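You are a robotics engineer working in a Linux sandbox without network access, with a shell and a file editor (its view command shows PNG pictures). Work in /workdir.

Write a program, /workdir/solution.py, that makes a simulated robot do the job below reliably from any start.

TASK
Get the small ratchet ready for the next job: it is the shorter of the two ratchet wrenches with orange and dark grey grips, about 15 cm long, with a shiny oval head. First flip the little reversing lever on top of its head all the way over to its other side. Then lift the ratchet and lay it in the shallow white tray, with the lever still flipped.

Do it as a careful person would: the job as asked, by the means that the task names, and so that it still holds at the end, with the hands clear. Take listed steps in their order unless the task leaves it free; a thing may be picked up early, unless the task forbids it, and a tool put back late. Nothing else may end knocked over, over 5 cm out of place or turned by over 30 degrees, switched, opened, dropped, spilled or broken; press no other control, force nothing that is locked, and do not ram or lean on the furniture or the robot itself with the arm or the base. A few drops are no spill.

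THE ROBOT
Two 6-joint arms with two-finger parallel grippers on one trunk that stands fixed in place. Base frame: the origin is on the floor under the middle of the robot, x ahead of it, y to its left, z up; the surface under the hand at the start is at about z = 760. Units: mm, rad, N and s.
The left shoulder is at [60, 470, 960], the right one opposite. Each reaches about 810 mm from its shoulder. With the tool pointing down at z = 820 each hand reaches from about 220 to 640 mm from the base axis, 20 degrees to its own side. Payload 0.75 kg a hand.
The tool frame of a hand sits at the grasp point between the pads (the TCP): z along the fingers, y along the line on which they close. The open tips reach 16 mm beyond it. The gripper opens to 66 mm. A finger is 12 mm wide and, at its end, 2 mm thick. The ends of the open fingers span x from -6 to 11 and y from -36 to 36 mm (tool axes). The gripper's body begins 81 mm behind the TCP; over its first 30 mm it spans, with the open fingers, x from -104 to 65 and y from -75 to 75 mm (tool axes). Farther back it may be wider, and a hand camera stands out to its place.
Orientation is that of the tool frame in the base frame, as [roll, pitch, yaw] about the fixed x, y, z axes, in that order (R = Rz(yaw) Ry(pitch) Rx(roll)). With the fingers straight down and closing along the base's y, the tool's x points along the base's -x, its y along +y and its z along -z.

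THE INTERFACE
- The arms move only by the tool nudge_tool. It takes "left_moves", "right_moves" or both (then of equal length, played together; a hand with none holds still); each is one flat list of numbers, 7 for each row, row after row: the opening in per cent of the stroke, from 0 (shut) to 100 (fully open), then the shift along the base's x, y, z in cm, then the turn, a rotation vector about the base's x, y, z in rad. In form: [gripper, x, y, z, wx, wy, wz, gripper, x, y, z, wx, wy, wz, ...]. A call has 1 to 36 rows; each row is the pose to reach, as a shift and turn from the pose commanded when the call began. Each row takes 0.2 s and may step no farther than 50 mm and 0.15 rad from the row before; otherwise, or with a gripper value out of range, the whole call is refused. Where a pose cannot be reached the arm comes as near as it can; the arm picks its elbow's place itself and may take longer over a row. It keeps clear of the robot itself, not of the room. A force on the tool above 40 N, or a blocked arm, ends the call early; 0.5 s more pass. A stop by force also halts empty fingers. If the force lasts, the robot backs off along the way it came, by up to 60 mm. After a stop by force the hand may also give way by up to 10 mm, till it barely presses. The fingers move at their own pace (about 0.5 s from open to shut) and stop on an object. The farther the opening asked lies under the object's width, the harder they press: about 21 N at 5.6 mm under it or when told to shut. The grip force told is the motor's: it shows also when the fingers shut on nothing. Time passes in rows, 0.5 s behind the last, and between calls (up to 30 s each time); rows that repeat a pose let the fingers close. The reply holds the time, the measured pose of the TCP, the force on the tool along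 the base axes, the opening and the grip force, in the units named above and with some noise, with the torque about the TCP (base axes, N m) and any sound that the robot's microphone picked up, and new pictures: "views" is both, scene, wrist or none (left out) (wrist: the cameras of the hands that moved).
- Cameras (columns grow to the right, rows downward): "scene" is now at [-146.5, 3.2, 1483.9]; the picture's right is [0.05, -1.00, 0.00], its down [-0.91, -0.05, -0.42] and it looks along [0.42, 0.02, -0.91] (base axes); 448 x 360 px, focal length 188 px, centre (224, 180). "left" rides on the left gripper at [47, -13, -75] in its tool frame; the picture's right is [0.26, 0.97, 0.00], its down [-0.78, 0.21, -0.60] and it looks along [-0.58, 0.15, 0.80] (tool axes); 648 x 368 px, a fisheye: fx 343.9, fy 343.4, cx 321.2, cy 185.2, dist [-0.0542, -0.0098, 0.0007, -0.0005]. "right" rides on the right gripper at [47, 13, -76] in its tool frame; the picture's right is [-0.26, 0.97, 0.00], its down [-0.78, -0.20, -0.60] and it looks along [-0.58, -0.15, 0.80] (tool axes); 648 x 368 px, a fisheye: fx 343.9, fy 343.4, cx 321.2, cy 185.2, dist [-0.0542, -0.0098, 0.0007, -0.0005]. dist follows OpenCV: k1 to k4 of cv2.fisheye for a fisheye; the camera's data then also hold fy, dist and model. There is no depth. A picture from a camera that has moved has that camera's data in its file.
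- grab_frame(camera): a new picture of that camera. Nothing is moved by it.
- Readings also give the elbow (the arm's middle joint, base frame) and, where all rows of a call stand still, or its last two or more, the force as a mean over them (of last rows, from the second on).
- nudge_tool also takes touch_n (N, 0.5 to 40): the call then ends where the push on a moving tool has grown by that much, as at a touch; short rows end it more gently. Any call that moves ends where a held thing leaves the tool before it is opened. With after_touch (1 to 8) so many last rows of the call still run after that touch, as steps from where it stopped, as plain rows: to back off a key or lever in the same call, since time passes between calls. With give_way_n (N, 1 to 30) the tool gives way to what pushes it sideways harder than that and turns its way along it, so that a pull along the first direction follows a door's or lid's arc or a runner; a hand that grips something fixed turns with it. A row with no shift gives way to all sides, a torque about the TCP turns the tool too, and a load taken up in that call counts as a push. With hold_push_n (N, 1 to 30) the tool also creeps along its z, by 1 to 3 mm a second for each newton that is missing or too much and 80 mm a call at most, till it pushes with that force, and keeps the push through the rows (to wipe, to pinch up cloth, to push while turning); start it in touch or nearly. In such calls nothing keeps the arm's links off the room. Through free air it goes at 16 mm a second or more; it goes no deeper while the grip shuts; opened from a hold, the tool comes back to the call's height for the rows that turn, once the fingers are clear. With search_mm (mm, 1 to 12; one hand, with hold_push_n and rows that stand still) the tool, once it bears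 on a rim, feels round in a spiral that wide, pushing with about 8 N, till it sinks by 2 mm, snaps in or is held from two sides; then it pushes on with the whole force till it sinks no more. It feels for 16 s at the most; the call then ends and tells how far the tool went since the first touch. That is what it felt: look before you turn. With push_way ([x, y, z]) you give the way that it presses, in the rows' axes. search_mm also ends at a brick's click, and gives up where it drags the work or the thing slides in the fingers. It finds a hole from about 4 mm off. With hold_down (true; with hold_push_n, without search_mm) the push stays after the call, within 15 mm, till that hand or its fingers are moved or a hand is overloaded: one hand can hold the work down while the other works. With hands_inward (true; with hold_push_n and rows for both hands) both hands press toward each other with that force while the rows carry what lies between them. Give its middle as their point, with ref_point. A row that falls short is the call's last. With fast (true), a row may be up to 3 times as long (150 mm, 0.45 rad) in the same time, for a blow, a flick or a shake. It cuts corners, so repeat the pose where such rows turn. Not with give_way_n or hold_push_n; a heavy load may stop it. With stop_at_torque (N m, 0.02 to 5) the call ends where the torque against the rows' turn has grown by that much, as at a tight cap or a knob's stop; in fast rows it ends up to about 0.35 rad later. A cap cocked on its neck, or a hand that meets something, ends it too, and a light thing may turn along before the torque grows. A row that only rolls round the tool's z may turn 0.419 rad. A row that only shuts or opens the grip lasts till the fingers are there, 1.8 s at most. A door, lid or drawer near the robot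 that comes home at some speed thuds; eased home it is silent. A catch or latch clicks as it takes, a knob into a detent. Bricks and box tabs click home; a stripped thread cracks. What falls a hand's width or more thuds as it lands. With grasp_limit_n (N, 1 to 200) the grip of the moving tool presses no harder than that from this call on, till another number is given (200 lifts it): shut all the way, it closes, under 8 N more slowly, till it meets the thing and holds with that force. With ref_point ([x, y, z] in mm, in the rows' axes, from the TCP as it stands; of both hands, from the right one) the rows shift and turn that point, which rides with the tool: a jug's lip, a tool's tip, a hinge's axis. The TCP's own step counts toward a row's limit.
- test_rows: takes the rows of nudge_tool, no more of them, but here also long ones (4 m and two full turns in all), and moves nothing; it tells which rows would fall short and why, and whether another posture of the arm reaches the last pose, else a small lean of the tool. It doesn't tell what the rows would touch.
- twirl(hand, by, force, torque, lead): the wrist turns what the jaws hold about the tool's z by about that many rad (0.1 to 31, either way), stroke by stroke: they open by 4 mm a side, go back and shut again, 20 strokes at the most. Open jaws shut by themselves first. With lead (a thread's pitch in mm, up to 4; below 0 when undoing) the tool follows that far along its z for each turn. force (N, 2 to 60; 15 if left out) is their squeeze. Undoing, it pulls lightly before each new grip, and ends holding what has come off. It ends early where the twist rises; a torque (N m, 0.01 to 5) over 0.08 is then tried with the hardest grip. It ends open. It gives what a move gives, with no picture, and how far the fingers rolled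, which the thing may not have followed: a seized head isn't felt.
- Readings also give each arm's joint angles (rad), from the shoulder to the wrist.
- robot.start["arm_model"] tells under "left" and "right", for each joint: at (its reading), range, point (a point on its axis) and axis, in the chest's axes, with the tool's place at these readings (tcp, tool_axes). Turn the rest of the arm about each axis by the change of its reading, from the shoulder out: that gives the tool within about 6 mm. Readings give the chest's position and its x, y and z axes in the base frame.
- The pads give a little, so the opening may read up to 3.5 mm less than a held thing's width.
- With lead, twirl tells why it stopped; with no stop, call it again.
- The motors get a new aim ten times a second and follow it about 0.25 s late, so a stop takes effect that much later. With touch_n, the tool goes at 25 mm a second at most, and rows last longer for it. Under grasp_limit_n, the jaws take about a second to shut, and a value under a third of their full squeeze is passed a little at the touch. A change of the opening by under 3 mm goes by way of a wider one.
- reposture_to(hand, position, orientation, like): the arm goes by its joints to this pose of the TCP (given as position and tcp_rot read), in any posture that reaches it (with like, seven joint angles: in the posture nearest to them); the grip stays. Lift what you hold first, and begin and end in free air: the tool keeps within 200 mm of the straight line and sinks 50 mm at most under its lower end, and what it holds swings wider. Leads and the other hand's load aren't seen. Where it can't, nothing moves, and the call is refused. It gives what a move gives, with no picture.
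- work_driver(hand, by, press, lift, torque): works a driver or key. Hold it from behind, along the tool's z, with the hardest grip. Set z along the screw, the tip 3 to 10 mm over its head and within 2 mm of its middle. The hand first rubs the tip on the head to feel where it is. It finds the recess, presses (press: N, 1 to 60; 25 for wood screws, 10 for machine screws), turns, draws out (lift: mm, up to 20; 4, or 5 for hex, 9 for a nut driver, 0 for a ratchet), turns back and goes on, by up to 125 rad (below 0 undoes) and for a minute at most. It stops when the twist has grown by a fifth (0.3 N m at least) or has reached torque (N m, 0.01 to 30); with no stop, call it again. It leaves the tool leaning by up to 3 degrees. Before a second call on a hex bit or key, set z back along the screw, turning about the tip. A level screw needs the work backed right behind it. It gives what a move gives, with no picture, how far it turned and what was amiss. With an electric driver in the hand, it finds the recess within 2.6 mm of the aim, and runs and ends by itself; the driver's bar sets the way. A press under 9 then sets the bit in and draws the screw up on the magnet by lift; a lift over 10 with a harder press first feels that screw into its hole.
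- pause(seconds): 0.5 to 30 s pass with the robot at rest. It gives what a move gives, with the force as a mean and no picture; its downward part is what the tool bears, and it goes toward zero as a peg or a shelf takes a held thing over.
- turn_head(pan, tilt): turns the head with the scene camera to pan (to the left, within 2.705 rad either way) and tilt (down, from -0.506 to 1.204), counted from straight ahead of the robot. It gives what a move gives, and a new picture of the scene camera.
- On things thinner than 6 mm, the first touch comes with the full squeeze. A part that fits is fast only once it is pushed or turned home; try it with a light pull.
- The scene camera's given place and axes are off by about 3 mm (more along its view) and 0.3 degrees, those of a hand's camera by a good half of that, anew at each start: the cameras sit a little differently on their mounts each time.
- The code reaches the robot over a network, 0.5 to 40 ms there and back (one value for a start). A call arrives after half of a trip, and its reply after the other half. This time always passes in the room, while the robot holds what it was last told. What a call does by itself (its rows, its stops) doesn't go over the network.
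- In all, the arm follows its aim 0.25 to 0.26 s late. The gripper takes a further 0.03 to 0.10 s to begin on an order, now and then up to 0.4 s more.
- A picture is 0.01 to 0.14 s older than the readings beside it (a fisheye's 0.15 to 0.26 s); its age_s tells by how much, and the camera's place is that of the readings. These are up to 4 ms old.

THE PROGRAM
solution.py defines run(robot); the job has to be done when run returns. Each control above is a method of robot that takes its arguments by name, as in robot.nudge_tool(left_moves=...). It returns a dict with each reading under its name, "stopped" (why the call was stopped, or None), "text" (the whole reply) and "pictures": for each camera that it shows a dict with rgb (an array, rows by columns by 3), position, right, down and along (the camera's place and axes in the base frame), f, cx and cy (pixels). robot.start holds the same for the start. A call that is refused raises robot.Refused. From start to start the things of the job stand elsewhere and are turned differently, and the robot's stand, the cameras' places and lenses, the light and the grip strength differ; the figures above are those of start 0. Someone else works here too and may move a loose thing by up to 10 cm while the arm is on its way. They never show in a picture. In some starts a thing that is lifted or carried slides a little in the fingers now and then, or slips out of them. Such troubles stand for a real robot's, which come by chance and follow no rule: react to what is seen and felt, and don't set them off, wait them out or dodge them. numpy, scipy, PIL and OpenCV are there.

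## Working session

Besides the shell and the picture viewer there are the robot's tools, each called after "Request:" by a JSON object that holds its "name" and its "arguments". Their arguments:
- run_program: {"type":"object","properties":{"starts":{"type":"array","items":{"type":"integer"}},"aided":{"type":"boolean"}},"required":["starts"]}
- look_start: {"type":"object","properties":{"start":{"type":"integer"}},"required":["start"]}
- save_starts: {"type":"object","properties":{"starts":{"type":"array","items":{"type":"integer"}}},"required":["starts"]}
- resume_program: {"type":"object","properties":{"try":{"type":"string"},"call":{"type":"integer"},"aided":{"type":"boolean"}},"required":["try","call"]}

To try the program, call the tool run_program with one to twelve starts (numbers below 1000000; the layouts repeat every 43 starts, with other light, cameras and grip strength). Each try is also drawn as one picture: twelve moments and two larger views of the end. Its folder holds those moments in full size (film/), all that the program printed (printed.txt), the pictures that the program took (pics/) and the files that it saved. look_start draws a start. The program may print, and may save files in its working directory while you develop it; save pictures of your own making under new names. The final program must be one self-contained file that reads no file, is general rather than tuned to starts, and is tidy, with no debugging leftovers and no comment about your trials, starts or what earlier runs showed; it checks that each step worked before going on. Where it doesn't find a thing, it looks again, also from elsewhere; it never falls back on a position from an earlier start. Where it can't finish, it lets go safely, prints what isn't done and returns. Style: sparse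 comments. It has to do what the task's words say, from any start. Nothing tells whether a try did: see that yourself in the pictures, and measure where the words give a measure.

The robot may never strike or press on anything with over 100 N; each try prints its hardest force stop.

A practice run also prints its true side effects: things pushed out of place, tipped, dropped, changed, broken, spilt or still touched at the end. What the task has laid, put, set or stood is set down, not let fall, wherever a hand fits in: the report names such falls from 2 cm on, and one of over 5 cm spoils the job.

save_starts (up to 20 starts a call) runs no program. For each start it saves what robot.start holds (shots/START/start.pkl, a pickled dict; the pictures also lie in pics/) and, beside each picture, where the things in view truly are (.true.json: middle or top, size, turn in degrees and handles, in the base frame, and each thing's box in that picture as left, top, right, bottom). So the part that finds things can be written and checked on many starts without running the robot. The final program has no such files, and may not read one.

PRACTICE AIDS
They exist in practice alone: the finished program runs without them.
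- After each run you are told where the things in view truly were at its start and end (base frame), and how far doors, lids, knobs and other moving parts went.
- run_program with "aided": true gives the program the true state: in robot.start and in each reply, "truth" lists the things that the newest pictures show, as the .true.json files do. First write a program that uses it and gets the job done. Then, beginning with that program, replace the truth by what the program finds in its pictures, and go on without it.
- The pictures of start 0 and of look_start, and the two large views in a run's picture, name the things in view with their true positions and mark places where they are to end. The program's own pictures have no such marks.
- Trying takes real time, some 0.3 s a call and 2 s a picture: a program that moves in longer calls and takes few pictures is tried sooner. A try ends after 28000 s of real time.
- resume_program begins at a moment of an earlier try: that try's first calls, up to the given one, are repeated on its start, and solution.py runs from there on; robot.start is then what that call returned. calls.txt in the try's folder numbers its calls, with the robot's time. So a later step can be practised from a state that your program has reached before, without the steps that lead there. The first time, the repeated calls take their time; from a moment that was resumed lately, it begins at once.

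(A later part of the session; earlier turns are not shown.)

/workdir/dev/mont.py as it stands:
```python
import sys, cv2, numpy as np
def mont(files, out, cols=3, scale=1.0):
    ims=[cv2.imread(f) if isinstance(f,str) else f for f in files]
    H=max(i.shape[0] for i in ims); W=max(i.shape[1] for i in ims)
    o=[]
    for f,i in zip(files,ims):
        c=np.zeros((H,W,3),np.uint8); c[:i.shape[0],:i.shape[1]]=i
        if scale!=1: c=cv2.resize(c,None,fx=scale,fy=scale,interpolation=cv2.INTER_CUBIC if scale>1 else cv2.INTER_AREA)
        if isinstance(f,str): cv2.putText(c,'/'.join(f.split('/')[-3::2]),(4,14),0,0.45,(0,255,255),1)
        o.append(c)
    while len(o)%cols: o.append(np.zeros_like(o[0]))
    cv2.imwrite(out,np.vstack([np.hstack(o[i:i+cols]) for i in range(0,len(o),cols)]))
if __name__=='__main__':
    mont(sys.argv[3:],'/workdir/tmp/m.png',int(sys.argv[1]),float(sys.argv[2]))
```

View /workdir/tmp/m.png

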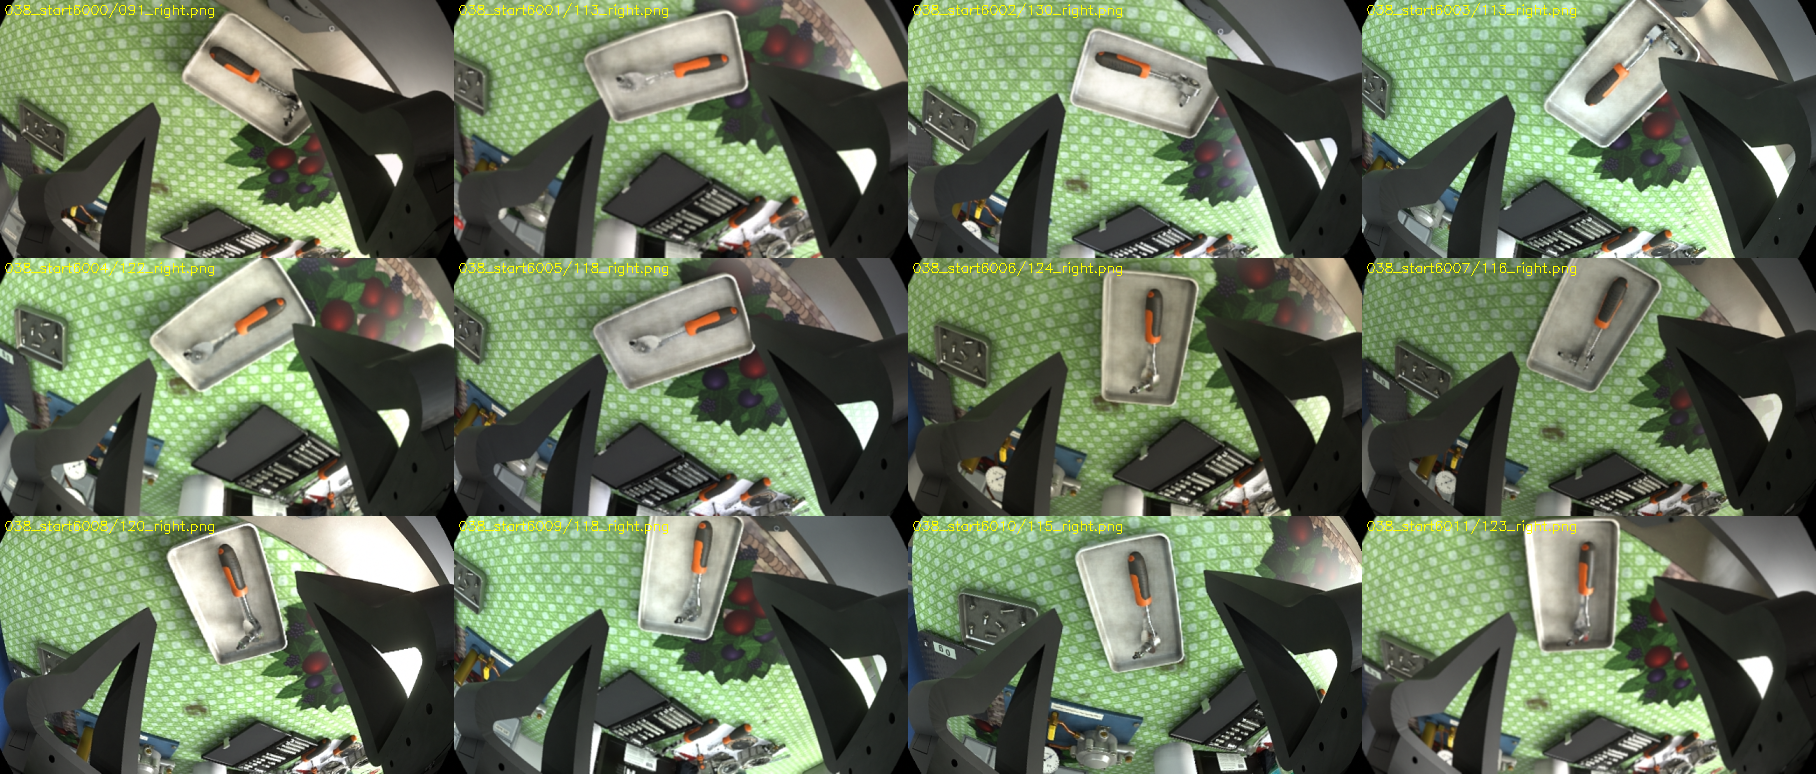

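Request:
{"name": "run_program", "arguments": {"starts": [6012,6013,6014,6015,6016,6017,6018,6019,6020,6021,6022,6023]}}

```text
start 6012: the program ran to its end; ended at 113 s after 93 calls; force stops 0; side effects: none; picture: runs/039_start6012/film.png
truly, at the start (base frame, mm): small ratchet middle [333.0, 104.0, 771.0], turned 170.0 degrees; spares tray top [355.0, -21.0, 763.0], turned 10.0 degrees; star bit socket middle [389.0, 83.0, 791.0], turned 170.0 degrees; small ratchet drive middle [390.0, 89.0, 779.0], turned to 0.0 degrees (shut 0.0, open 360.0); spinner handle middle [585.0, 306.0, 772.0], turned 100.0 degrees; spares tray middle [355.0, -21.0, 771.0], turned 10.0 degrees; long spline bit middle [568.0, 128.0, 774.0], turned -102.0 degrees; long spline bit middle [583.0, 125.0, 774.0], turned -102.0 degrees; long hex bit middle [598.0, 123.0, 774.0], turned -102.0 degrees; worn sealing ring middle [592.0, 372.0, 769.0], turned -90.0 degrees; reducer cover middle [596.0, 371.0, 766.0], turned -90.0 degrees; long hex bit middle [614.0, 119.0, 774.0], turned -102.0 degrees; big ratchet middle [663.0, 206.0, 778.0], turned 177.0 degrees; small socket middle [667.0, 319.0, 766.0], turned 100.0 degrees; long star bit middle [651.0, 111.0, 774.0], turned -102.0 degrees; bit case middle [657.0, 116.0, 770.0], turned -102.0 degrees
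truly, at the end (base frame, mm): small ratchet reverse lever middle [316.0, -39.0, 770.0], turned to 25.0 degrees (shut -25.0, open 25.0); small ratchet middle [357.0, -26.0, 775.0], turned 11.0 degrees; spares tray top [354.0, -18.0, 763.0], turned 10.0 degrees; loose bolt middle [537.0, -387.0, 768.0], turned 68.0 degrees; loose bolt middle [530.0, -413.0, 768.0], turned -21.0 degrees; spinner handle middle [585.0, 306.0, 772.0], turned 100.0 degrees; loose bolt middle [562.0, -423.0, 768.0], turned 13.0 degrees; loose bolt middle [556.0, -451.0, 768.0], turned 111.0 degrees; loose bolt middle [533.0, -479.0, 768.0], turned -33.0 degrees; bolt tray middle [560.0, -430.0, 770.0], turned -88.0 degrees; loose bolt middle [586.0, -388.0, 768.0], turned -86.0 degrees; loose bolt middle [584.0, -441.0, 768.0], turned -37.0 degrees; reducer cover middle [596.0, 371.0, 766.0], turned -90.0 degrees; loose bolt middle [584.0, -481.0, 768.0], turned 115.0 degrees; small ratchet drive middle [298.0, -31.0, 783.0], turned to -0.0 degrees (shut 0.0, open 360.0); star bit socket middle [297.0, -21.0, 793.0], turned 11.0 degrees
truly, parts that move: small ratchet drive turns from 0 (shut) to 360 (open) degrees: 0 at the start, 0 to 0 on the way, -0 at the end; bit case catch turns from 0 (shut) to 25 (open) degrees: -0 at the start, -0 to -0 on the way, -0 at the end; bit case lid turns from 0 (shut) to 180 (open) degrees: 180 at the start, 180 to 180 on the way, 180 at the end; small ratchet reverse lever turns from -25 (shut) to 25 (open) degrees: -25 at the start, -25 to 25 on the way, 25 at the end; small ratchet release button slides from 0 (shut) to 3 (open) mm: -0 at the start, -0 to -0 on the way, -0 at the end

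start 6013: the program ran to its end; ended at 132 s after 99 calls; force stops 0; side effects: none; picture: runs/039_start6013/film.png
truly, at the start (base frame, mm): small ratchet middle [497.0, 125.0, 771.0], turned -77.0 degrees; spares tray top [440.0, -157.0, 763.0], turned 166.0 degrees; star bit socket middle [495.0, 185.0, 791.0], turned -77.0 degrees; spares tray middle [440.0, -157.0, 771.0], turned 166.0 degrees; long spline bit middle [618.0, 179.0, 774.0], turned -102.0 degrees; long spline bit middle [633.0, 175.0, 774.0], turned -102.0 degrees; long hex bit middle [648.0, 173.0, 774.0], turned -102.0 degrees; spinner handle middle [635.0, 356.0, 772.0], turned 100.0 degrees; long hex bit middle [664.0, 169.0, 774.0], turned -102.0 degrees; big ratchet middle [713.0, 256.0, 778.0], turned 177.0 degrees; long star bit middle [701.0, 161.0, 774.0], turned -102.0 degrees; bit case middle [706.0, 166.0, 770.0], turned -102.0 degrees; bit case catch middle [656.0, -5.0, 785.0], turned to -0.0 degrees (shut 0.0, open 25.0); bit case lid middle [682.0, 52.0, 772.0], turned to 180.0 degrees (shut 0.0, open 180.0); loose bolt middle [587.0, -337.0, 768.0], turned 68.0 degrees; long star bit middle [718.0, 158.0, 774.0], turned -102.0 degrees
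truly, at the end (base frame, mm): small ratchet reverse lever middle [491.0, -151.0, 769.0], turned to 25.0 degrees (shut -25.0, open 25.0); small ratchet middle [448.0, -141.0, 775.0], turned 161.0 degrees; spares tray top [441.0, -160.0, 763.0], turned 166.0 degrees; star bit socket middle [500.0, -173.0, 794.0], turned 161.0 degrees; spares tray middle [441.0, -160.0, 771.0], turned 166.0 degrees; small ratchet release button middle [506.0, -156.0, 770.0], slid to -0.0 (shut 0.0, open 3.0); loose bolt middle [581.0, -362.0, 768.0], turned -21.0 degrees; loose bolt middle [587.0, -337.0, 768.0], turned 68.0 degrees; bolt tray middle [610.0, -380.0, 770.0], turned -88.0 degrees; spinner handle middle [635.0, 356.0, 772.0], turned 100.0 degrees; reducer cover middle [646.0, 421.0, 766.0], turned -90.0 degrees; reducer body middle [647.0, 512.0, 783.0], turned -90.0 degrees
truly, parts that move: bit case catch turns from 0 (shut) to 25 (open) degrees: -0 at the start, -0 to -0 on the way, -0 at the end; bit case lid turns from 0 (shut) to 180 (open) degrees: 180 at the start, 180 to 180 on the way, 180 at the end; small ratchet drive turns from 0 (shut) to 360 (open) degrees: 0 at the start, 0 to 0 on the way, -0 at the end; small ratchet reverse lever turns from -25 (shut) to 25 (open) degrees: -25 at the start, -25 to 25 on the way, 25 at the end; small ratchet release button slides from 0 (shut) to 3 (open) mm: -0 at the start, -0 to -0 on the way, -0 at the end; test pump slides from 0 (shut) to 55 (open) mm: -0 at the start, -0 to -0 on the way, -0 at the end; vent valve turns from 0 (shut) to 90 (open) degrees: 0 at the start, 0 to 0 on the way, 0 at the end

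start 6014: the program ran to its end; ended at 145 s after 108 calls; force stops 0; side effects: none; picture: runs/039_start6014/film.png
truly, at the start (base frame, mm): small ratchet middle [449.0, 100.0, 771.0], turned 89.0 degrees; spares tray top [337.0, -158.0, 763.0], turned 157.0 degrees; spares tray middle [337.0, -158.0, 771.0], turned 157.0 degrees; star bit socket middle [438.0, 41.0, 791.0], turned 89.0 degrees; small ratchet drive middle [444.0, 41.0, 779.0], turned to 0.0 degrees (shut 0.0, open 360.0); bit case catch middle [656.0, -105.0, 785.0], turned to -0.0 degrees (shut 0.0, open 25.0); bit case lid middle [682.0, -48.0, 772.0], turned to 180.0 degrees (shut 0.0, open 180.0); long spline bit middle [618.0, 78.0, 774.0], turned -102.0 degrees; long spline bit middle [633.0, 75.0, 774.0], turned -102.0 degrees; long hex bit middle [648.0, 73.0, 774.0], turned -102.0 degrees; long hex bit middle [664.0, 69.0, 774.0], turned -102.0 degrees; long star bit middle [701.0, 61.0, 774.0], turned -102.0 degrees; spinner handle middle [635.0, 256.0, 772.0], turned 100.0 degrees; bit case middle [707.0, 66.0, 770.0], turned -102.0 degrees; short hex bit middle [731.0, 31.0, 774.0], turned -102.0 degrees; long star bit middle [718.0, 58.0, 774.0], turned -102.0 degrees
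truly, at the end (base frame, mm): small ratchet reverse lever middle [364.0, -152.0, 767.0], turned to 24.8 degrees (shut -25.0, open 25.0); small ratchet middle [322.0, -143.0, 775.0], turned 169.0 degrees; spares tray top [337.0, -159.0, 763.0], turned 157.0 degrees; star bit socket middle [380.0, -153.0, 798.0], turned 169.0 degrees; small ratchet drive middle [380.0, -154.0, 784.0], turned to 0.0 degrees (shut 0.0, open 360.0); spares tray middle [337.0, -159.0, 771.0], turned 157.0 degrees; small ratchet release button middle [380.0, -154.0, 768.0], slid to -0.0 (shut 0.0, open 3.0); loose bolt middle [587.0, -437.0, 768.0], turned 68.0 degrees; spinner handle middle [635.0, 256.0, 772.0], turned 100.0 degrees; loose bolt middle [612.0, -473.0, 768.0], turned 13.0 degrees; bolt tray middle [610.0, -480.0, 770.0], turned -88.0 degrees; loose bolt middle [606.0, -502.0, 768.0], turned 111.0 degrees; reducer cover middle [646.0, 321.0, 766.0], turned -90.0 degrees; reducer body middle [647.0, 412.0, 783.0], turned -90.0 degrees; loose bolt middle [634.0, -491.0, 768.0], turned -37.0 degrees; loose bolt middle [634.0, -531.0, 768.0], turned 115.0 degrees
truly, parts that move: small ratchet drive turns from 0 (shut) to 360 (open) degrees: 0 at the start, 0 to 0 on the way, 0 at the end; bit case catch turns from 0 (shut) to 25 (open) degrees: -0 at the start, -0 to -0 on the way, -0 at the end; bit case lid turns from 0 (shut) to 180 (open) degrees: 180 at the start, 180 to 180 on the way, 180 at the end; small ratchet reverse lever turns from -25 (shut) to 25 (open) degrees: -25 at the start, -25 to 25 on the way, 24.8 at the end; small ratchet release button slides from 0 (shut) to 3 (open) mm: -0 at the start, -0 to -0 on the way, -0 at the end

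start 6015: the program ran to its end; ended at 144 s after 113 calls; force stops 0; side effects: none; picture: runs/039_start6015/film.png
truly, at the start (base frame, mm): small ratchet middle [433.0, 95.0, 771.0], turned 146.0 degrees; spares tray top [424.0, -148.0, 763.0], turned 174.0 degrees; spares tray middle [424.0, -148.0, 771.0], turned 174.0 degrees; star bit socket middle [476.0, 54.0, 791.0], turned 146.0 degrees; bit case catch middle [606.0, -105.0, 785.0], turned to -0.0 degrees (shut 0.0, open 25.0); bit case lid middle [632.0, -48.0, 772.0], turned to 180.0 degrees (shut 0.0, open 180.0); long spline bit middle [568.0, 78.0, 774.0], turned -102.0 degrees; long spline bit middle [583.0, 75.0, 774.0], turned -102.0 degrees; long hex bit middle [598.0, 73.0, 774.0], turned -102.0 degrees; long hex bit middle [614.0, 69.0, 774.0], turned -102.0 degrees; long star bit middle [651.0, 61.0, 774.0], turned -102.0 degrees; bit case middle [657.0, 66.0, 770.0], turned -102.0 degrees; short hex bit middle [681.0, 31.0, 774.0], turned -102.0 degrees; long star bit middle [668.0, 58.0, 774.0], turned -102.0 degrees; spinner handle middle [585.0, 256.0, 772.0], turned 100.0 degrees; short hex bit middle [697.0, 28.0, 774.0], turned -102.0 degrees
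truly, at the end (base frame, mm): small ratchet reverse lever middle [469.0, -155.0, 769.0], turned to 25.0 degrees (shut -25.0, open 25.0); small ratchet middle [426.0, -150.0, 775.0], turned 167.0 degrees; spares tray top [425.0, -151.0, 763.0], turned 174.0 degrees; star bit socket middle [480.0, -177.0, 794.0], turned 167.0 degrees; spares tray middle [425.0, -151.0, 771.0], turned 174.0 degrees; small ratchet release button middle [484.0, -159.0, 770.0], slid to -0.0 (shut 0.0, open 3.0); loose bolt middle [537.0, -437.0, 768.0], turned 68.0 degrees; loose bolt middle [530.0, -463.0, 768.0], turned -21.0 degrees; spinner handle middle [585.0, 256.0, 772.0], turned 100.0 degrees; loose bolt middle [562.0, -473.0, 768.0], turned 13.0 degrees; worn sealing ring middle [592.0, 322.0, 769.0], turned -90.0 degrees; loose bolt middle [586.0, -438.0, 768.0], turned -86.0 degrees; bolt tray middle [560.0, -480.0, 770.0], turned -88.0 degrees; reducer cover middle [596.0, 321.0, 766.0], turned -90.0 degrees; loose bolt middle [556.0, -501.0, 768.0], turned 111.0 degrees; loose bolt middle [533.0, -529.0, 768.0], turned -33.0 degrees
truly, parts that move: bit case catch turns from 0 (shut) to 25 (open) degrees: -0 at the start, -0 to -0 on the way, -0 at the end; bit case lid turns from 0 (shut) to 180 (open) degrees: 180 at the start, 180 to 180 on the way, 180 at the end; test pump slides from 0 (shut) to 55 (open) mm: -0 at the start, -0 to -0 on the way, -0 at the end; small ratchet drive turns from 0 (shut) to 360 (open) degrees: 0 at the start, 0 to 0 on the way, -0 at the end; small ratchet reverse lever turns from -25 (shut) to 25 (open) degrees: -25 at the start, -25 to 25 on the way, 25 at the end; small ratchet release button slides from 0 (shut) to 3 (open) mm: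 -0 at the start, -0 to -0 on the way, -0 at the end; pressure screw turns from 0 (shut) to 720 (open) degrees: 0 at the start, 0 to 0 on the way, 0 at the end

start 6016: the program ran to its end; ended at 139 s after 100 calls; force stops 0; side effects: none; picture: runs/039_start6016/film.png
truly, at the start (base frame, mm): small ratchet middle [385.0, 152.0, 771.0], turned -9.0 degrees; spares tray top [461.0, -185.0, 763.0], turned 173.0 degrees; star bit socket middle [329.0, 172.0, 791.0], turned -9.0 degrees; small ratchet drive middle [328.0, 166.0, 779.0], turned to 0.0 degrees (shut 0.0, open 360.0); spares tray middle [461.0, -185.0, 771.0], turned 173.0 degrees; long spline bit middle [618.0, 179.0, 774.0], turned -102.0 degrees; long spline bit middle [633.0, 175.0, 774.0], turned -102.0 degrees; bit case catch middle [656.0, -5.0, 785.0], turned to -0.0 degrees (shut 0.0, open 25.0); spinner handle middle [635.0, 356.0, 772.0], turned 100.0 degrees; long hex bit middle [648.0, 173.0, 774.0], turned -102.0 degrees; long hex bit middle [664.0, 169.0, 774.0], turned -102.0 degrees; bit case lid middle [682.0, 52.0, 772.0], turned to 180.0 degrees (shut 0.0, open 180.0); big ratchet middle [713.0, 256.0, 778.0], turned 177.0 degrees; loose bolt middle [581.0, -362.0, 768.0], turned -21.0 degrees; long star bit middle [701.0, 161.0, 774.0], turned -102.0 degrees; bit case middle [706.0, 166.0, 770.0], turned -102.0 degrees
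truly, at the end (base frame, mm): small ratchet reverse lever middle [507.0, -186.0, 770.0], turned to 24.9 degrees (shut -25.0, open 25.0); small ratchet middle [464.0, -189.0, 775.0], turned 176.0 degrees; spares tray top [460.0, -187.0, 763.0], turned 173.0 degrees; spares tray middle [460.0, -187.0, 771.0], turned 173.0 degrees; star bit socket middle [521.0, -209.0, 793.0], turned 176.0 degrees; small ratchet release button middle [523.0, -188.0, 772.0], slid to -0.0 (shut 0.0, open 3.0); loose bolt middle [581.0, -362.0, 768.0], turned -21.0 degrees; loose bolt middle [587.0, -337.0, 768.0], turned 68.0 degrees; loose bolt middle [583.0, -429.0, 768.0], turned -33.0 degrees; loose bolt middle [606.0, -401.0, 768.0], turned 111.0 degrees; spinner handle middle [635.0, 356.0, 772.0], turned 100.0 degrees; bolt tray middle [610.0, -380.0, 770.0], turned -88.0 degrees; loose bolt middle [636.0, -338.0, 768.0], turned -86.0 degrees; reducer cover middle [646.0, 421.0, 766.0], turned -90.0 degrees; reducer body middle [647.0, 512.0, 783.0], turned -90.0 degrees
truly, parts that move: small ratchet drive turns from 0 (shut) to 360 (open) degrees: 0 at the start, 0 to 0 on the way, -0 at the end; bit case catch turns from 0 (shut) to 25 (open) degrees: -0 at the start, -0 to -0 on the way, -0 at the end; bit case lid turns from 0 (shut) to 180 (open) degrees: 180 at the start, 180 to 180 on the way, 180 at the end; small ratchet reverse lever turns from -25 (shut) to 25 (open) degrees: -25 at the start, -25 to 25 on the way, 24.9 at the end; small ratchet release button slides from 0 (shut) to 3 (open) mm: -0 at the start, -0 to -0 on the way, -0 at the end; test pump slides from 0 (shut) to 55 (open) mm: -0 at the start, -0 to -0 on the way, -0 at the end; vent valve turns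 from 0 (shut) to 90 (open) degrees: 0 at the start, 0 to 0 on the way, 0 at the end

start 6017: the program ran to its end; ended at 139 s after 106 calls; force stops 0; side effects: none; picture: runs/039_start6017/film.png
truly, at the start (base frame, mm): small ratchet middle [338.0, 128.0, 771.0], turned 113.0 degrees; spares tray top [363.0, -159.0, 763.0], turned -137.0 degrees; spares tray middle [363.0, -159.0, 771.0], turned -137.0 degrees; star bit socket middle [351.0, 70.0, 791.0], turned 113.0 degrees; bit case catch middle [656.0, -105.0, 785.0], turned to -0.0 degrees (shut 0.0, open 25.0); spinner handle middle [635.0, 256.0, 772.0], turned 100.0 degrees; long spline bit middle [618.0, 78.0, 774.0], turned -102.0 degrees; long spline bit middle [633.0, 75.0, 774.0], turned -102.0 degrees; long hex bit middle [648.0, 73.0, 774.0], turned -102.0 degrees; bit case lid middle [682.0, -48.0, 772.0], turned to 180.0 degrees (shut 0.0, open 180.0); long hex bit middle [664.0, 69.0, 774.0], turned -102.0 degrees
truly, at the end (base frame, mm): small ratchet reverse lever middle [382.0, -129.0, 769.0], turned to 25.0 degrees (shut -25.0, open 25.0); small ratchet middle [354.0, -163.0, 775.0], turned -135.0 degrees; spares tray top [366.0, -161.0, 763.0], turned -137.0 degrees; spares tray middle [366.0, -161.0, 771.0], turned -137.0 degrees; star bit socket middle [406.0, -131.0, 794.0], turned -135.0 degrees; small ratchet release button middle [393.0, -118.0, 770.0], slid to -0.0 (shut 0.0, open 3.0); loose bolt middle [587.0, -437.0, 768.0], turned 68.0 degrees; loose bolt middle [580.0, -463.0, 768.0], turned -21.0 degrees; spinner handle middle [635.0, 256.0, 772.0], turned 100.0 degrees; bolt tray middle [610.0, -480.0, 770.0], turned -88.0 degrees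; loose bolt middle [583.0, -529.0, 768.0], turned -33.0 degrees; reducer cover middle [646.0, 321.0, 766.0], turned -90.0 degrees; reducer body middle [647.0, 412.0, 783.0], turned -90.0 degrees
truly, parts that move: bit case catch turns from 0 (shut) to 25 (open) degrees: -0 at the start, -0 to -0 on the way, -0 at the end; bit case lid turns from 0 (shut) to 180 (open) degrees: 180 at the start, 180 to 180 on the way, 180 at the end; small ratchet drive turns from 0 (shut) to 360 (open) degrees: 0 at the start, 0 to 0 on the way, 0 at the end; big ratchet reverse lever turns from -25 (shut) to 25 (open) degrees: 25 at the start, 25 to 25 on the way, 25 at the end; small ratchet reverse lever turns from -25 (shut) to 25 (open) degrees: -25 at the start, -25 to 25 on the way, 25 at the end; small ratchet release button slides from 0 (shut) to 3 (open) mm: -0 at the start, -0 to -0 on the way, -0 at the end

start 6018: the program ran to its end; ended at 130 s after 95 calls; force stops 0; side effects: none; picture: runs/039_start6018/film.png
truly, at the start (base frame, mm): small ratchet middle [384.0, 106.0, 771.0], turned -163.0 degrees; spares tray top [457.0, -80.0, 763.0], turned 120.0 degrees; star bit socket middle [444.0, 114.0, 791.0], turned -163.0 degrees; spares tray middle [457.0, -80.0, 771.0], turned 120.0 degrees; small ratchet drive middle [442.0, 120.0, 779.0], turned to 0.0 degrees (shut 0.0, open 360.0); spinner handle middle [685.0, 306.0, 772.0], turned 100.0 degrees; long spline bit middle [668.0, 128.0, 774.0], turned -102.0 degrees; long spline bit middle [683.0, 125.0, 774.0], turned -102.0 degrees; worn sealing ring middle [692.0, 372.0, 769.0], turned -90.0 degrees; reducer cover middle [696.0, 371.0, 766.0], turned -90.0 degrees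; long hex bit middle [698.0, 123.0, 774.0], turned -102.0 degrees; long hex bit middle [714.0, 119.0, 774.0], turned -102.0 degrees; big ratchet middle [763.0, 206.0, 778.0], turned 177.0 degrees; reducer body middle [697.0, 462.0, 783.0], turned -90.0 degrees; small socket middle [767.0, 319.0, 766.0], turned 100.0 degrees; long star bit middle [751.0, 111.0, 774.0], turned -102.0 degrees
truly, at the end (base frame, mm): small ratchet reverse lever middle [486.0, -99.0, 770.0], turned to 25.0 degrees (shut -25.0, open 25.0); small ratchet middle [460.0, -64.0, 775.0], turned 119.0 degrees; spares tray top [452.0, -83.0, 763.0], turned 120.0 degrees; star bit socket middle [475.0, -123.0, 793.0], turned 119.0 degrees; small ratchet release button middle [494.0, -113.0, 772.0], slid to -0.0 (shut 0.0, open 3.0); spares tray middle [452.0, -83.0, 771.0], turned 120.0 degrees; loose bolt middle [630.0, -413.0, 768.0], turned -21.0 degrees; spinner handle middle [685.0, 306.0, 772.0], turned 100.0 degrees; loose bolt middle [633.0, -479.0, 768.0], turned -33.0 degrees; loose bolt middle [656.0, -452.0, 768.0], turned 111.0 degrees; loose bolt middle [662.0, -423.0, 768.0], turned 13.0 degrees; bolt tray middle [660.0, -430.0, 770.0], turned -88.0 degrees; loose bolt middle [684.0, -441.0, 768.0], turned -37.0 degrees; reducer cover middle [696.0, 371.0, 766.0], turned -90.0 degrees; loose bolt middle [684.0, -481.0, 768.0], turned 115.0 degrees
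truly, parts that move: small ratchet drive turns from 0 (shut) to 360 (open) degrees: 0 at the start, 0 to 0 on the way, -0 at the end; bit case catch turns from 0 (shut) to 25 (open) degrees: -0 at the start, -0 to -0 on the way, -0 at the end; bit case lid turns from 0 (shut) to 180 (open) degrees: 180 at the start, 180 to 180 on the way, 180 at the end; small ratchet reverse lever turns from -25 (shut) to 25 (open) degrees: -24.9 at the start, -25 to 25 on the way, 25 at the end; small ratchet release button slides from 0 (shut) to 3 (open) mm: -0 at the start, -0 to -0 on the way, -0 at the end

start 6019: the program ran to its end; ended at 103 s after 79 calls; force stops 0; side effects: none; picture: runs/039_start6019/film.png
truly, at the start (base frame, mm): small ratchet middle [308.0, 40.0, 771.0], turned -151.0 degrees; spares tray top [336.0, -104.0, 763.0], turned 22.0 degrees; star bit socket middle [365.0, 60.0, 791.0], turned -151.0 degrees; small ratchet drive middle [362.0, 66.0, 779.0], turned to 0.0 degrees (shut 0.0, open 360.0); spares tray middle [336.0, -104.0, 771.0], turned 22.0 degrees; long spline bit middle [568.0, 129.0, 774.0], turned -102.0 degrees; spinner handle middle [585.0, 306.0, 772.0], turned 100.0 degrees; long spline bit middle [583.0, 125.0, 774.0], turned -102.0 degrees; long hex bit middle [598.0, 123.0, 774.0], turned -102.0 degrees; long hex bit middle [614.0, 119.0, 774.0], turned -102.0 degrees; big ratchet middle [663.0, 206.0, 778.0], turned 177.0 degrees; bit case catch middle [606.0, -55.0, 785.0], turned to -0.0 degrees (shut 0.0, open 25.0); long star bit middle [651.0, 111.0, 774.0], turned -102.0 degrees; worn sealing ring middle [592.0, 372.0, 769.0], turned -90.0 degrees; reducer cover middle [596.0,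 371.0, 766.0], turned -90.0 degrees; bit case middle [656.0, 116.0, 770.0], turned -102.0 degrees
truly, at the end (base frame, mm): small ratchet reverse lever middle [383.0, -59.0, 769.0], turned to 25.0 degrees (shut -25.0, open 25.0); small ratchet middle [345.0, -81.0, 775.0], turned -156.0 degrees; spares tray top [344.0, -101.0, 763.0], turned 22.0 degrees; loose bolt middle [537.0, -387.0, 768.0], turned 68.0 degrees; loose bolt middle [531.0, -412.0, 768.0], turned -21.0 degrees; spares tray middle [344.0, -101.0, 771.0], turned 22.0 degrees; spinner handle middle [585.0, 306.0, 772.0], turned 100.0 degrees; loose bolt middle [562.0, -423.0, 768.0], turned 13.0 degrees; loose bolt middle [556.0, -451.0, 768.0], turned 111.0 degrees; loose bolt middle [533.0, -479.0, 768.0], turned -33.0 degrees; bolt tray middle [560.0, -430.0, 770.0], turned -88.0 degrees; star bit socket middle [404.0, -70.0, 794.0], turned -156.0 degrees; loose bolt middle [586.0, -388.0, 768.0], turned -86.0 degrees; small ratchet drive middle [401.0, -62.0, 783.0], turned to 0.0 degrees (shut 0.0, open 360.0); reducer cover middle [596.0, 371.0, 766.0], turned -90.0 degrees; small ratchet release button middle [397.0, -53.0, 770.0], slid to -0.0 (shut 0.0, open 3.0)
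truly, parts that move: small ratchet drive turns from 0 (shut) to 360 (open) degrees: 0 at the start, 0 to 0 on the way, 0 at the end; bit case catch turns from 0 (shut) to 25 (open) degrees: -0 at the start, -0 to -0 on the way, -0 at the end; bit case lid turns from 0 (shut) to 180 (open) degrees: 180 at the start, 180 to 180 on the way, 180 at the end; test pump slides from 0 (shut) to 55 (open) mm: -0 at the start, -0 to -0 on the way, -0 at the end; small ratchet reverse lever turns from -25 (shut) to 25 (open) degrees: -25 at the start, -25 to 25 on the way, 25 at the end; small ratchet release button slides from 0 (shut) to 3 (open) mm: -0 at the start, -0 to -0 on the way, -0 at the end

start 6020: the program ran to its end; ended at 99 s after 74 calls; force stops 0; side effects: none; picture: runs/039_start6020/film.png
truly, at the start (base frame, mm): small ratchet middle [260.0, 73.0, 771.0], turned -114.0 degrees; spares tray top [323.0, -128.0, 763.0], turned -125.0 degrees; star bit socket middle [294.0, 122.0, 791.0], turned -114.0 degrees; small ratchet drive middle [288.0, 125.0, 779.0], turned to 0.0 degrees (shut 0.0, open 360.0); spares tray middle [323.0, -128.0, 771.0], turned -125.0 degrees; spinner handle middle [585.0, 306.0, 772.0], turned 100.0 degrees; long spline bit middle [568.0, 129.0, 774.0], turned -102.0 degrees; long spline bit middle [583.0, 125.0, 774.0], turned -102.0 degrees; long hex bit middle [598.0, 123.0, 774.0], turned -102.0 degrees; long hex bit middle [614.0, 119.0, 774.0], turned -102.0 degrees; worn sealing ring middle [592.0, 372.0, 769.0], turned -90.0 degrees; reducer cover middle [596.0, 371.0, 766.0], turned -90.0 degrees; big ratchet middle [663.0, 206.0, 778.0], turned 177.0 degrees; bit case catch middle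 [606.0, -55.0, 785.0], turned to -0.0 degrees (shut 0.0, open 25.0); long star bit middle [651.0, 111.0, 774.0], turned -102.0 degrees; bit case middle [656.0, 116.0, 770.0], turned -102.0 degrees
truly, at the end (base frame, mm): small ratchet reverse lever middle [348.0, -79.0, 770.0], turned to 25.0 degrees (shut -25.0, open 25.0); small ratchet middle [325.0, -116.0, 775.0], turned -128.0 degrees; spares tray top [326.0, -130.0, 763.0], turned -125.0 degrees; spares tray middle [326.0, -130.0, 771.0], turned -125.0 degrees; loose bolt middle [537.0, -387.0, 768.0], turned 68.0 degrees; loose bolt middle [531.0, -412.0, 768.0], turned -21.0 degrees; spinner handle middle [585.0, 306.0, 772.0], turned 100.0 degrees; star bit socket middle [374.0, -80.0, 793.0], turned -128.0 degrees; small ratchet drive middle [367.0, -74.0, 783.0], turned to 0.0 degrees (shut 0.0, open 360.0); loose bolt middle [562.0, -423.0, 768.0], turned 13.0 degrees; loose bolt middle [556.0, -451.0, 768.0], turned 111.0 degrees; loose bolt middle [533.0, -479.0, 768.0], turned -33.0 degrees; bolt tray middle [560.0, -430.0, 770.0], turned -88.0 degrees; small ratchet release button middle [358.0, -66.0, 772.0], slid to -0.0 (shut 0.0, open 3.0); loose bolt middle [586.0, -388.0, 768.0], turned -86.0 degrees; worn sealing ring middle [592.0, 372.0, 769.0], turned -90.0 degrees
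truly, parts that move: small ratchet drive turns from 0 (shut) to 360 (open) degrees: 0 at the start, 0 to 0 on the way, 0 at the end; bit case catch turns from 0 (shut) to 25 (open) degrees: -0 at the start, -0 to -0 on the way, -0 at the end; bit case lid turns from 0 (shut) to 180 (open) degrees: 180 at the start, 180 to 180 on the way, 180 at the end; small ratchet reverse lever turns from -25 (shut) to 25 (open) degrees: -25 at the start, -25 to 25 on the way, 25 at the end; small ratchet release button slides from 0 (shut) to 3 (open) mm: -0 at the start, -0 to -0 on the way, -0 at the end

start 6021: the program ran to its end; ended at 137 s after 105 calls; force stops 0; side effects: none; picture: runs/039_start6021/film.png
truly, at the start (base frame, mm): small ratchet middle [395.0, 74.0, 771.0], turned -179.0 degrees; spares tray top [441.0, -108.0, 763.0], turned 76.0 degrees; spares tray middle [441.0, -108.0, 771.0], turned 76.0 degrees; star bit socket middle [454.0, 65.0, 791.0], turned -179.0 degrees; long spline bit middle [618.0, 178.0, 774.0], turned -102.0 degrees; long spline bit middle [633.0, 175.0, 774.0], turned -102.0 degrees; spinner handle middle [635.0, 356.0, 772.0], turned 100.0 degrees; long hex bit middle [648.0, 173.0, 774.0], turned -102.0 degrees; bit case catch middle [656.0, -5.0, 785.0], turned to -0.0 degrees (shut 0.0, open 25.0); loose bolt middle [587.0, -337.0, 768.0], turned 68.0 degrees; long hex bit middle [664.0, 169.0, 774.0], turned -102.0 degrees; loose bolt middle [580.0, -363.0, 768.0], turned -21.0 degrees; big ratchet middle [713.0, 256.0, 778.0], turned 177.0 degrees; loose bolt middle [636.0, -338.0, 768.0], turned -86.0 degrees; long star bit middle [701.0, 161.0, 774.0], turned -102.0 degrees; loose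 bolt middle [612.0, -373.0, 768.0], turned 13.0 degrees
truly, at the end (base frame, mm): small ratchet reverse lever middle [449.0, -57.0, 769.0], turned to 25.0 degrees (shut -25.0, open 25.0); small ratchet middle [443.0, -100.0, 775.0], turned -104.0 degrees; spares tray top [445.0, -108.0, 763.0], turned 75.0 degrees; loose bolt middle [580.0, -363.0, 768.0], turned -21.0 degrees; spares tray middle [445.0, -108.0, 771.0], turned 75.0 degrees; loose bolt middle [587.0, -337.0, 768.0], turned 68.0 degrees; spinner handle middle [635.0, 356.0, 772.0], turned 100.0 degrees; bolt tray middle [610.0, -380.0, 770.0], turned -88.0 degrees; star bit socket middle [471.0, -46.0, 794.0], turned -104.0 degrees; small ratchet release button middle [453.0, -42.0, 770.0], slid to -0.0 (shut 0.0, open 3.0); long spline bit middle [618.0, 178.0, 774.0], turned -102.0 degrees; reducer cover middle [646.0, 421.0, 766.0], turned -90.0 degrees; long spline bit middle [633.0, 175.0, 774.0], turned -102.0 degrees; long hex bit middle [648.0, 173.0, 774.0], turned -102.0 degrees; reducer body middle [647.0, 512.0, 783.0], turned -90.0 degrees
truly, parts that move: bit case catch turns from 0 (shut) to 25 (open) degrees: -0 at the start, -0 to -0 on the way, -0 at the end; small ratchet drive turns from 0 (shut) to 360 (open) degrees: 0 at the start, 0 to 0 on the way, -0 at the end; bit case lid turns from 0 (shut) to 180 (open) degrees: 180 at the start, 180 to 180 on the way, 180 at the end; small ratchet reverse lever turns from -25 (shut) to 25 (open) degrees: -25 at the start, -25 to 25 on the way, 25 at the end; small ratchet release button slides from 0 (shut) to 3 (open) mm: -0 at the start, -0 to -0 on the way, -0 at the end; test pump slides from 0 (shut) to 55 (open) mm: -0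 at the start, -0 to -0 on the way, -0 at the end

start 6022: the program ran to its end; ended at 104 s after 78 calls; force stops 0; side effects: none; picture: runs/039_start6022/film.png
truly, at the start (base frame, mm): small ratchet middle [293.0, 14.0, 771.0], turned -160.0 degrees; spares tray top [404.0, -169.0, 763.0], turned -81.0 degrees; star bit socket middle [353.0, 25.0, 791.0], turned -160.0 degrees; small ratchet drive middle [350.0, 31.0, 779.0], turned to 0.0 degrees (shut 0.0, open 360.0); spares tray middle [404.0, -169.0, 771.0], turned -81.0 degrees; loose bolt middle [537.0, -387.0, 768.0], turned 68.0 degrees; loose bolt middle [530.0, -413.0, 768.0], turned -21.0 degrees; loose bolt middle [586.0, -388.0, 768.0], turned -86.0 degrees; loose bolt middle [562.0, -423.0, 768.0], turned 13.0 degrees; bolt tray middle [560.0, -430.0, 770.0], turned -88.0 degrees; loose bolt middle [584.0, -441.0, 768.0], turned -37.0 degrees; long spline bit middle [568.0, 128.0, 774.0], turned -102.0 degrees; test pump middle [745.0, -370.0, 941.0], slid to -0.0 (shut 0.0, open 55.0); long spline bit middle [583.0, 125.0, 774.0], turned -102.0 degrees; long hex bit middle [598.0, 123.0, 774.0], turned -102.0 degrees; bit case catch middle [606.0, -55.0, 785.0], turned to -0.0 degrees (shut 0.0, open 25.0)
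truly, at the end (base frame, mm): small ratchet reverse lever middle [387.0, -125.0, 769.0], turned to 25.0 degrees (shut -25.0, open 25.0); small ratchet middle [395.0, -168.0, 775.0], turned -85.0 degrees; spares tray top [409.0, -167.0, 763.0], turned -82.0 degrees; spares tray middle [409.0, -167.0, 771.0], turned -82.0 degrees; star bit socket middle [404.0, -108.0, 794.0], turned -85.0 degrees; loose bolt middle [537.0, -387.0, 768.0], turned 68.0 degrees; loose bolt middle [530.0, -413.0, 768.0], turned -21.0 degrees; small ratchet drive middle [395.0, -108.0, 783.0], turned to -0.0 degrees (shut 0.0, open 360.0); small ratchet release button middle [385.0, -109.0, 770.0], slid to -0.0 (shut 0.0, open 3.0); spinner handle middle [585.0, 306.0, 772.0], turned 100.0 degrees; loose bolt middle [562.0, -423.0, 768.0], turned 13.0 degrees; loose bolt middle [556.0, -451.0, 768.0], turned 111.0 degrees; loose bolt middle [533.0, -479.0, 768.0], turned -33.0 degrees; bolt tray middle [560.0, -430.0, 770.0], turned -88.0 degrees; loose bolt middle [586.0, -388.0, 768.0], turned -86.0 degrees; reducer cover middle [596.0, 371.0, 766.0], turned -90.0 degrees
truly, parts that move: small ratchet drive turns from 0 (shut) to 360 (open) degrees: 0 at the start, 0 to 0 on the way, -0 at the end; test pump slides from 0 (shut) to 55 (open) mm: -0 at the start, -0 to -0 on the way, -0 at the end; bit case catch turns from 0 (shut) to 25 (open) degrees: -0 at the start, -0 to -0 on the way, -0 at the end; vent valve turns from 0 (shut) to 90 (open) degrees: 0 at the start, 0 to 0 on the way, 0 at the end; pressure screw turns from 0 (shut) to 720 (open) degrees: 0 at the start, 0 to 0 on the way, 0 at the end; small ratchet reverse lever turns from -25 (shut) to 25 (open) degrees: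 -25 at the start, -25 to 25 on the way, 25 at the end; bit case lid turns from 0 (shut) to 180 (open) degrees: 180 at the start, 180 to 180 on the way, 180 at the end; small ratchet release button slides from 0 (shut) to 3 (open) mm: -0 at the start, -0 to -0 on the way, -0 at the end

start 6023: the program ran to its end; ended at 132 s after 100 calls; force stops 0; side effects: none; picture: runs/039_start6023/film.png
truly, at the start (base frame, mm): small ratchet middle [286.0, 164.0, 771.0], turned -155.0 degrees; spares tray top [444.0, -61.0, 763.0], turned 176.0 degrees; star bit socket middle [345.0, 179.0, 791.0], turned -155.0 degrees; spares tray middle [444.0, -61.0, 771.0], turned 176.0 degrees; long spline bit middle [568.0, 229.0, 774.0], turned -102.0 degrees; spinner handle middle [585.0, 406.0, 772.0], turned 100.0 degrees; long spline bit middle [583.0, 225.0, 774.0], turned -102.0 degrees; long hex bit middle [598.0, 223.0, 774.0], turned -102.0 degrees; long hex bit middle [614.0, 219.0, 774.0], turned -102.0 degrees; big ratchet middle [663.0, 306.0, 778.0], turned 177.0 degrees; worn sealing ring middle [592.0, 472.0, 769.0], turned -90.0 degrees; long star bit middle [651.0, 211.0, 774.0], turned -102.0 degrees; reducer cover middle [596.0, 471.0, 766.0], turned -90.0 degrees; bit case middle [656.0, 216.0, 770.0], turned -102.0 degrees; long star bit middle [668.0, 208.0, 774.0], turned -102.0 degrees; bit case lid middle [632.0, 102.0, 772.0], turned to 180.0 degrees (shut 0.0, open 180.0)
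truly, at the end (base frame, mm): small ratchet reverse lever middle [490.0, -53.0, 770.0], turned to 25.0 degrees (shut -25.0, open 25.0); small ratchet middle [446.0, -57.0, 775.0], turned 178.0 degrees; spares tray top [444.0, -66.0, 763.0], turned 176.0 degrees; loose bolt middle [531.0, -312.0, 768.0], turned -21.0 degrees; loose bolt middle [533.0, -379.0, 768.0], turned -33.0 degrees; loose bolt middle [537.0, -287.0, 768.0], turned 68.0 degrees; loose bolt middle [556.0, -351.0, 768.0], turned 111.0 degrees; loose bolt middle [562.0, -323.0, 768.0], turned 13.0 degrees; bolt tray middle [560.0, -330.0, 770.0], turned -88.0 degrees; spinner handle middle [585.0, 406.0, 772.0], turned 100.0 degrees; loose bolt middle [584.0, -381.0, 768.0], turned 115.0 degrees; loose bolt middle [586.0, -288.0, 768.0], turned -86.0 degrees; long spline bit middle [568.0, 229.0, 774.0], turned -102.0 degrees; long spline bit middle [583.0, 225.0, 774.0], turned -102.0 degrees; spares tray middle [444.0, -66.0, 771.0], turned 176.0 degrees; star bit socket middle [505.0, -75.0, 793.0], turned 178.0 degrees
truly, parts that move: bit case lid turns from 0 (shut) to 180 (open) degrees: 180 at the start, 180 to 180 on the way, 180 at the end; bit case catch turns from 0 (shut) to 25 (open) degrees: -0 at the start, -0 to -0 on the way, -0 at the end; small ratchet drive turns from 0 (shut) to 360 (open) degrees: 0 at the start, 0 to 0 on the way, -0 at the end; small ratchet reverse lever turns from -25 (shut) to 25 (open) degrees: -25 at the start, -25 to 25 on the way, 25 at the end; small ratchet release button slides from 0 (shut) to 3 (open) mm: -0 at the start, -0 to -0 on the way, -0 at the end; pressure screw turns from 0 (shut) to 720 (open) degrees: 0 at the start, 0 to 0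 on the way, 0 at the end
```

```bash
cd /workdir/dev; cat /workdir/runs/039_*/printed.txt | head; F=""; for d in /workdir/runs/039_*; do F="$F $(ls $d/pics/*t.png | tail -1)"; done; python3 mont.py 4 0.6 $F
```

```text
(no output)
```

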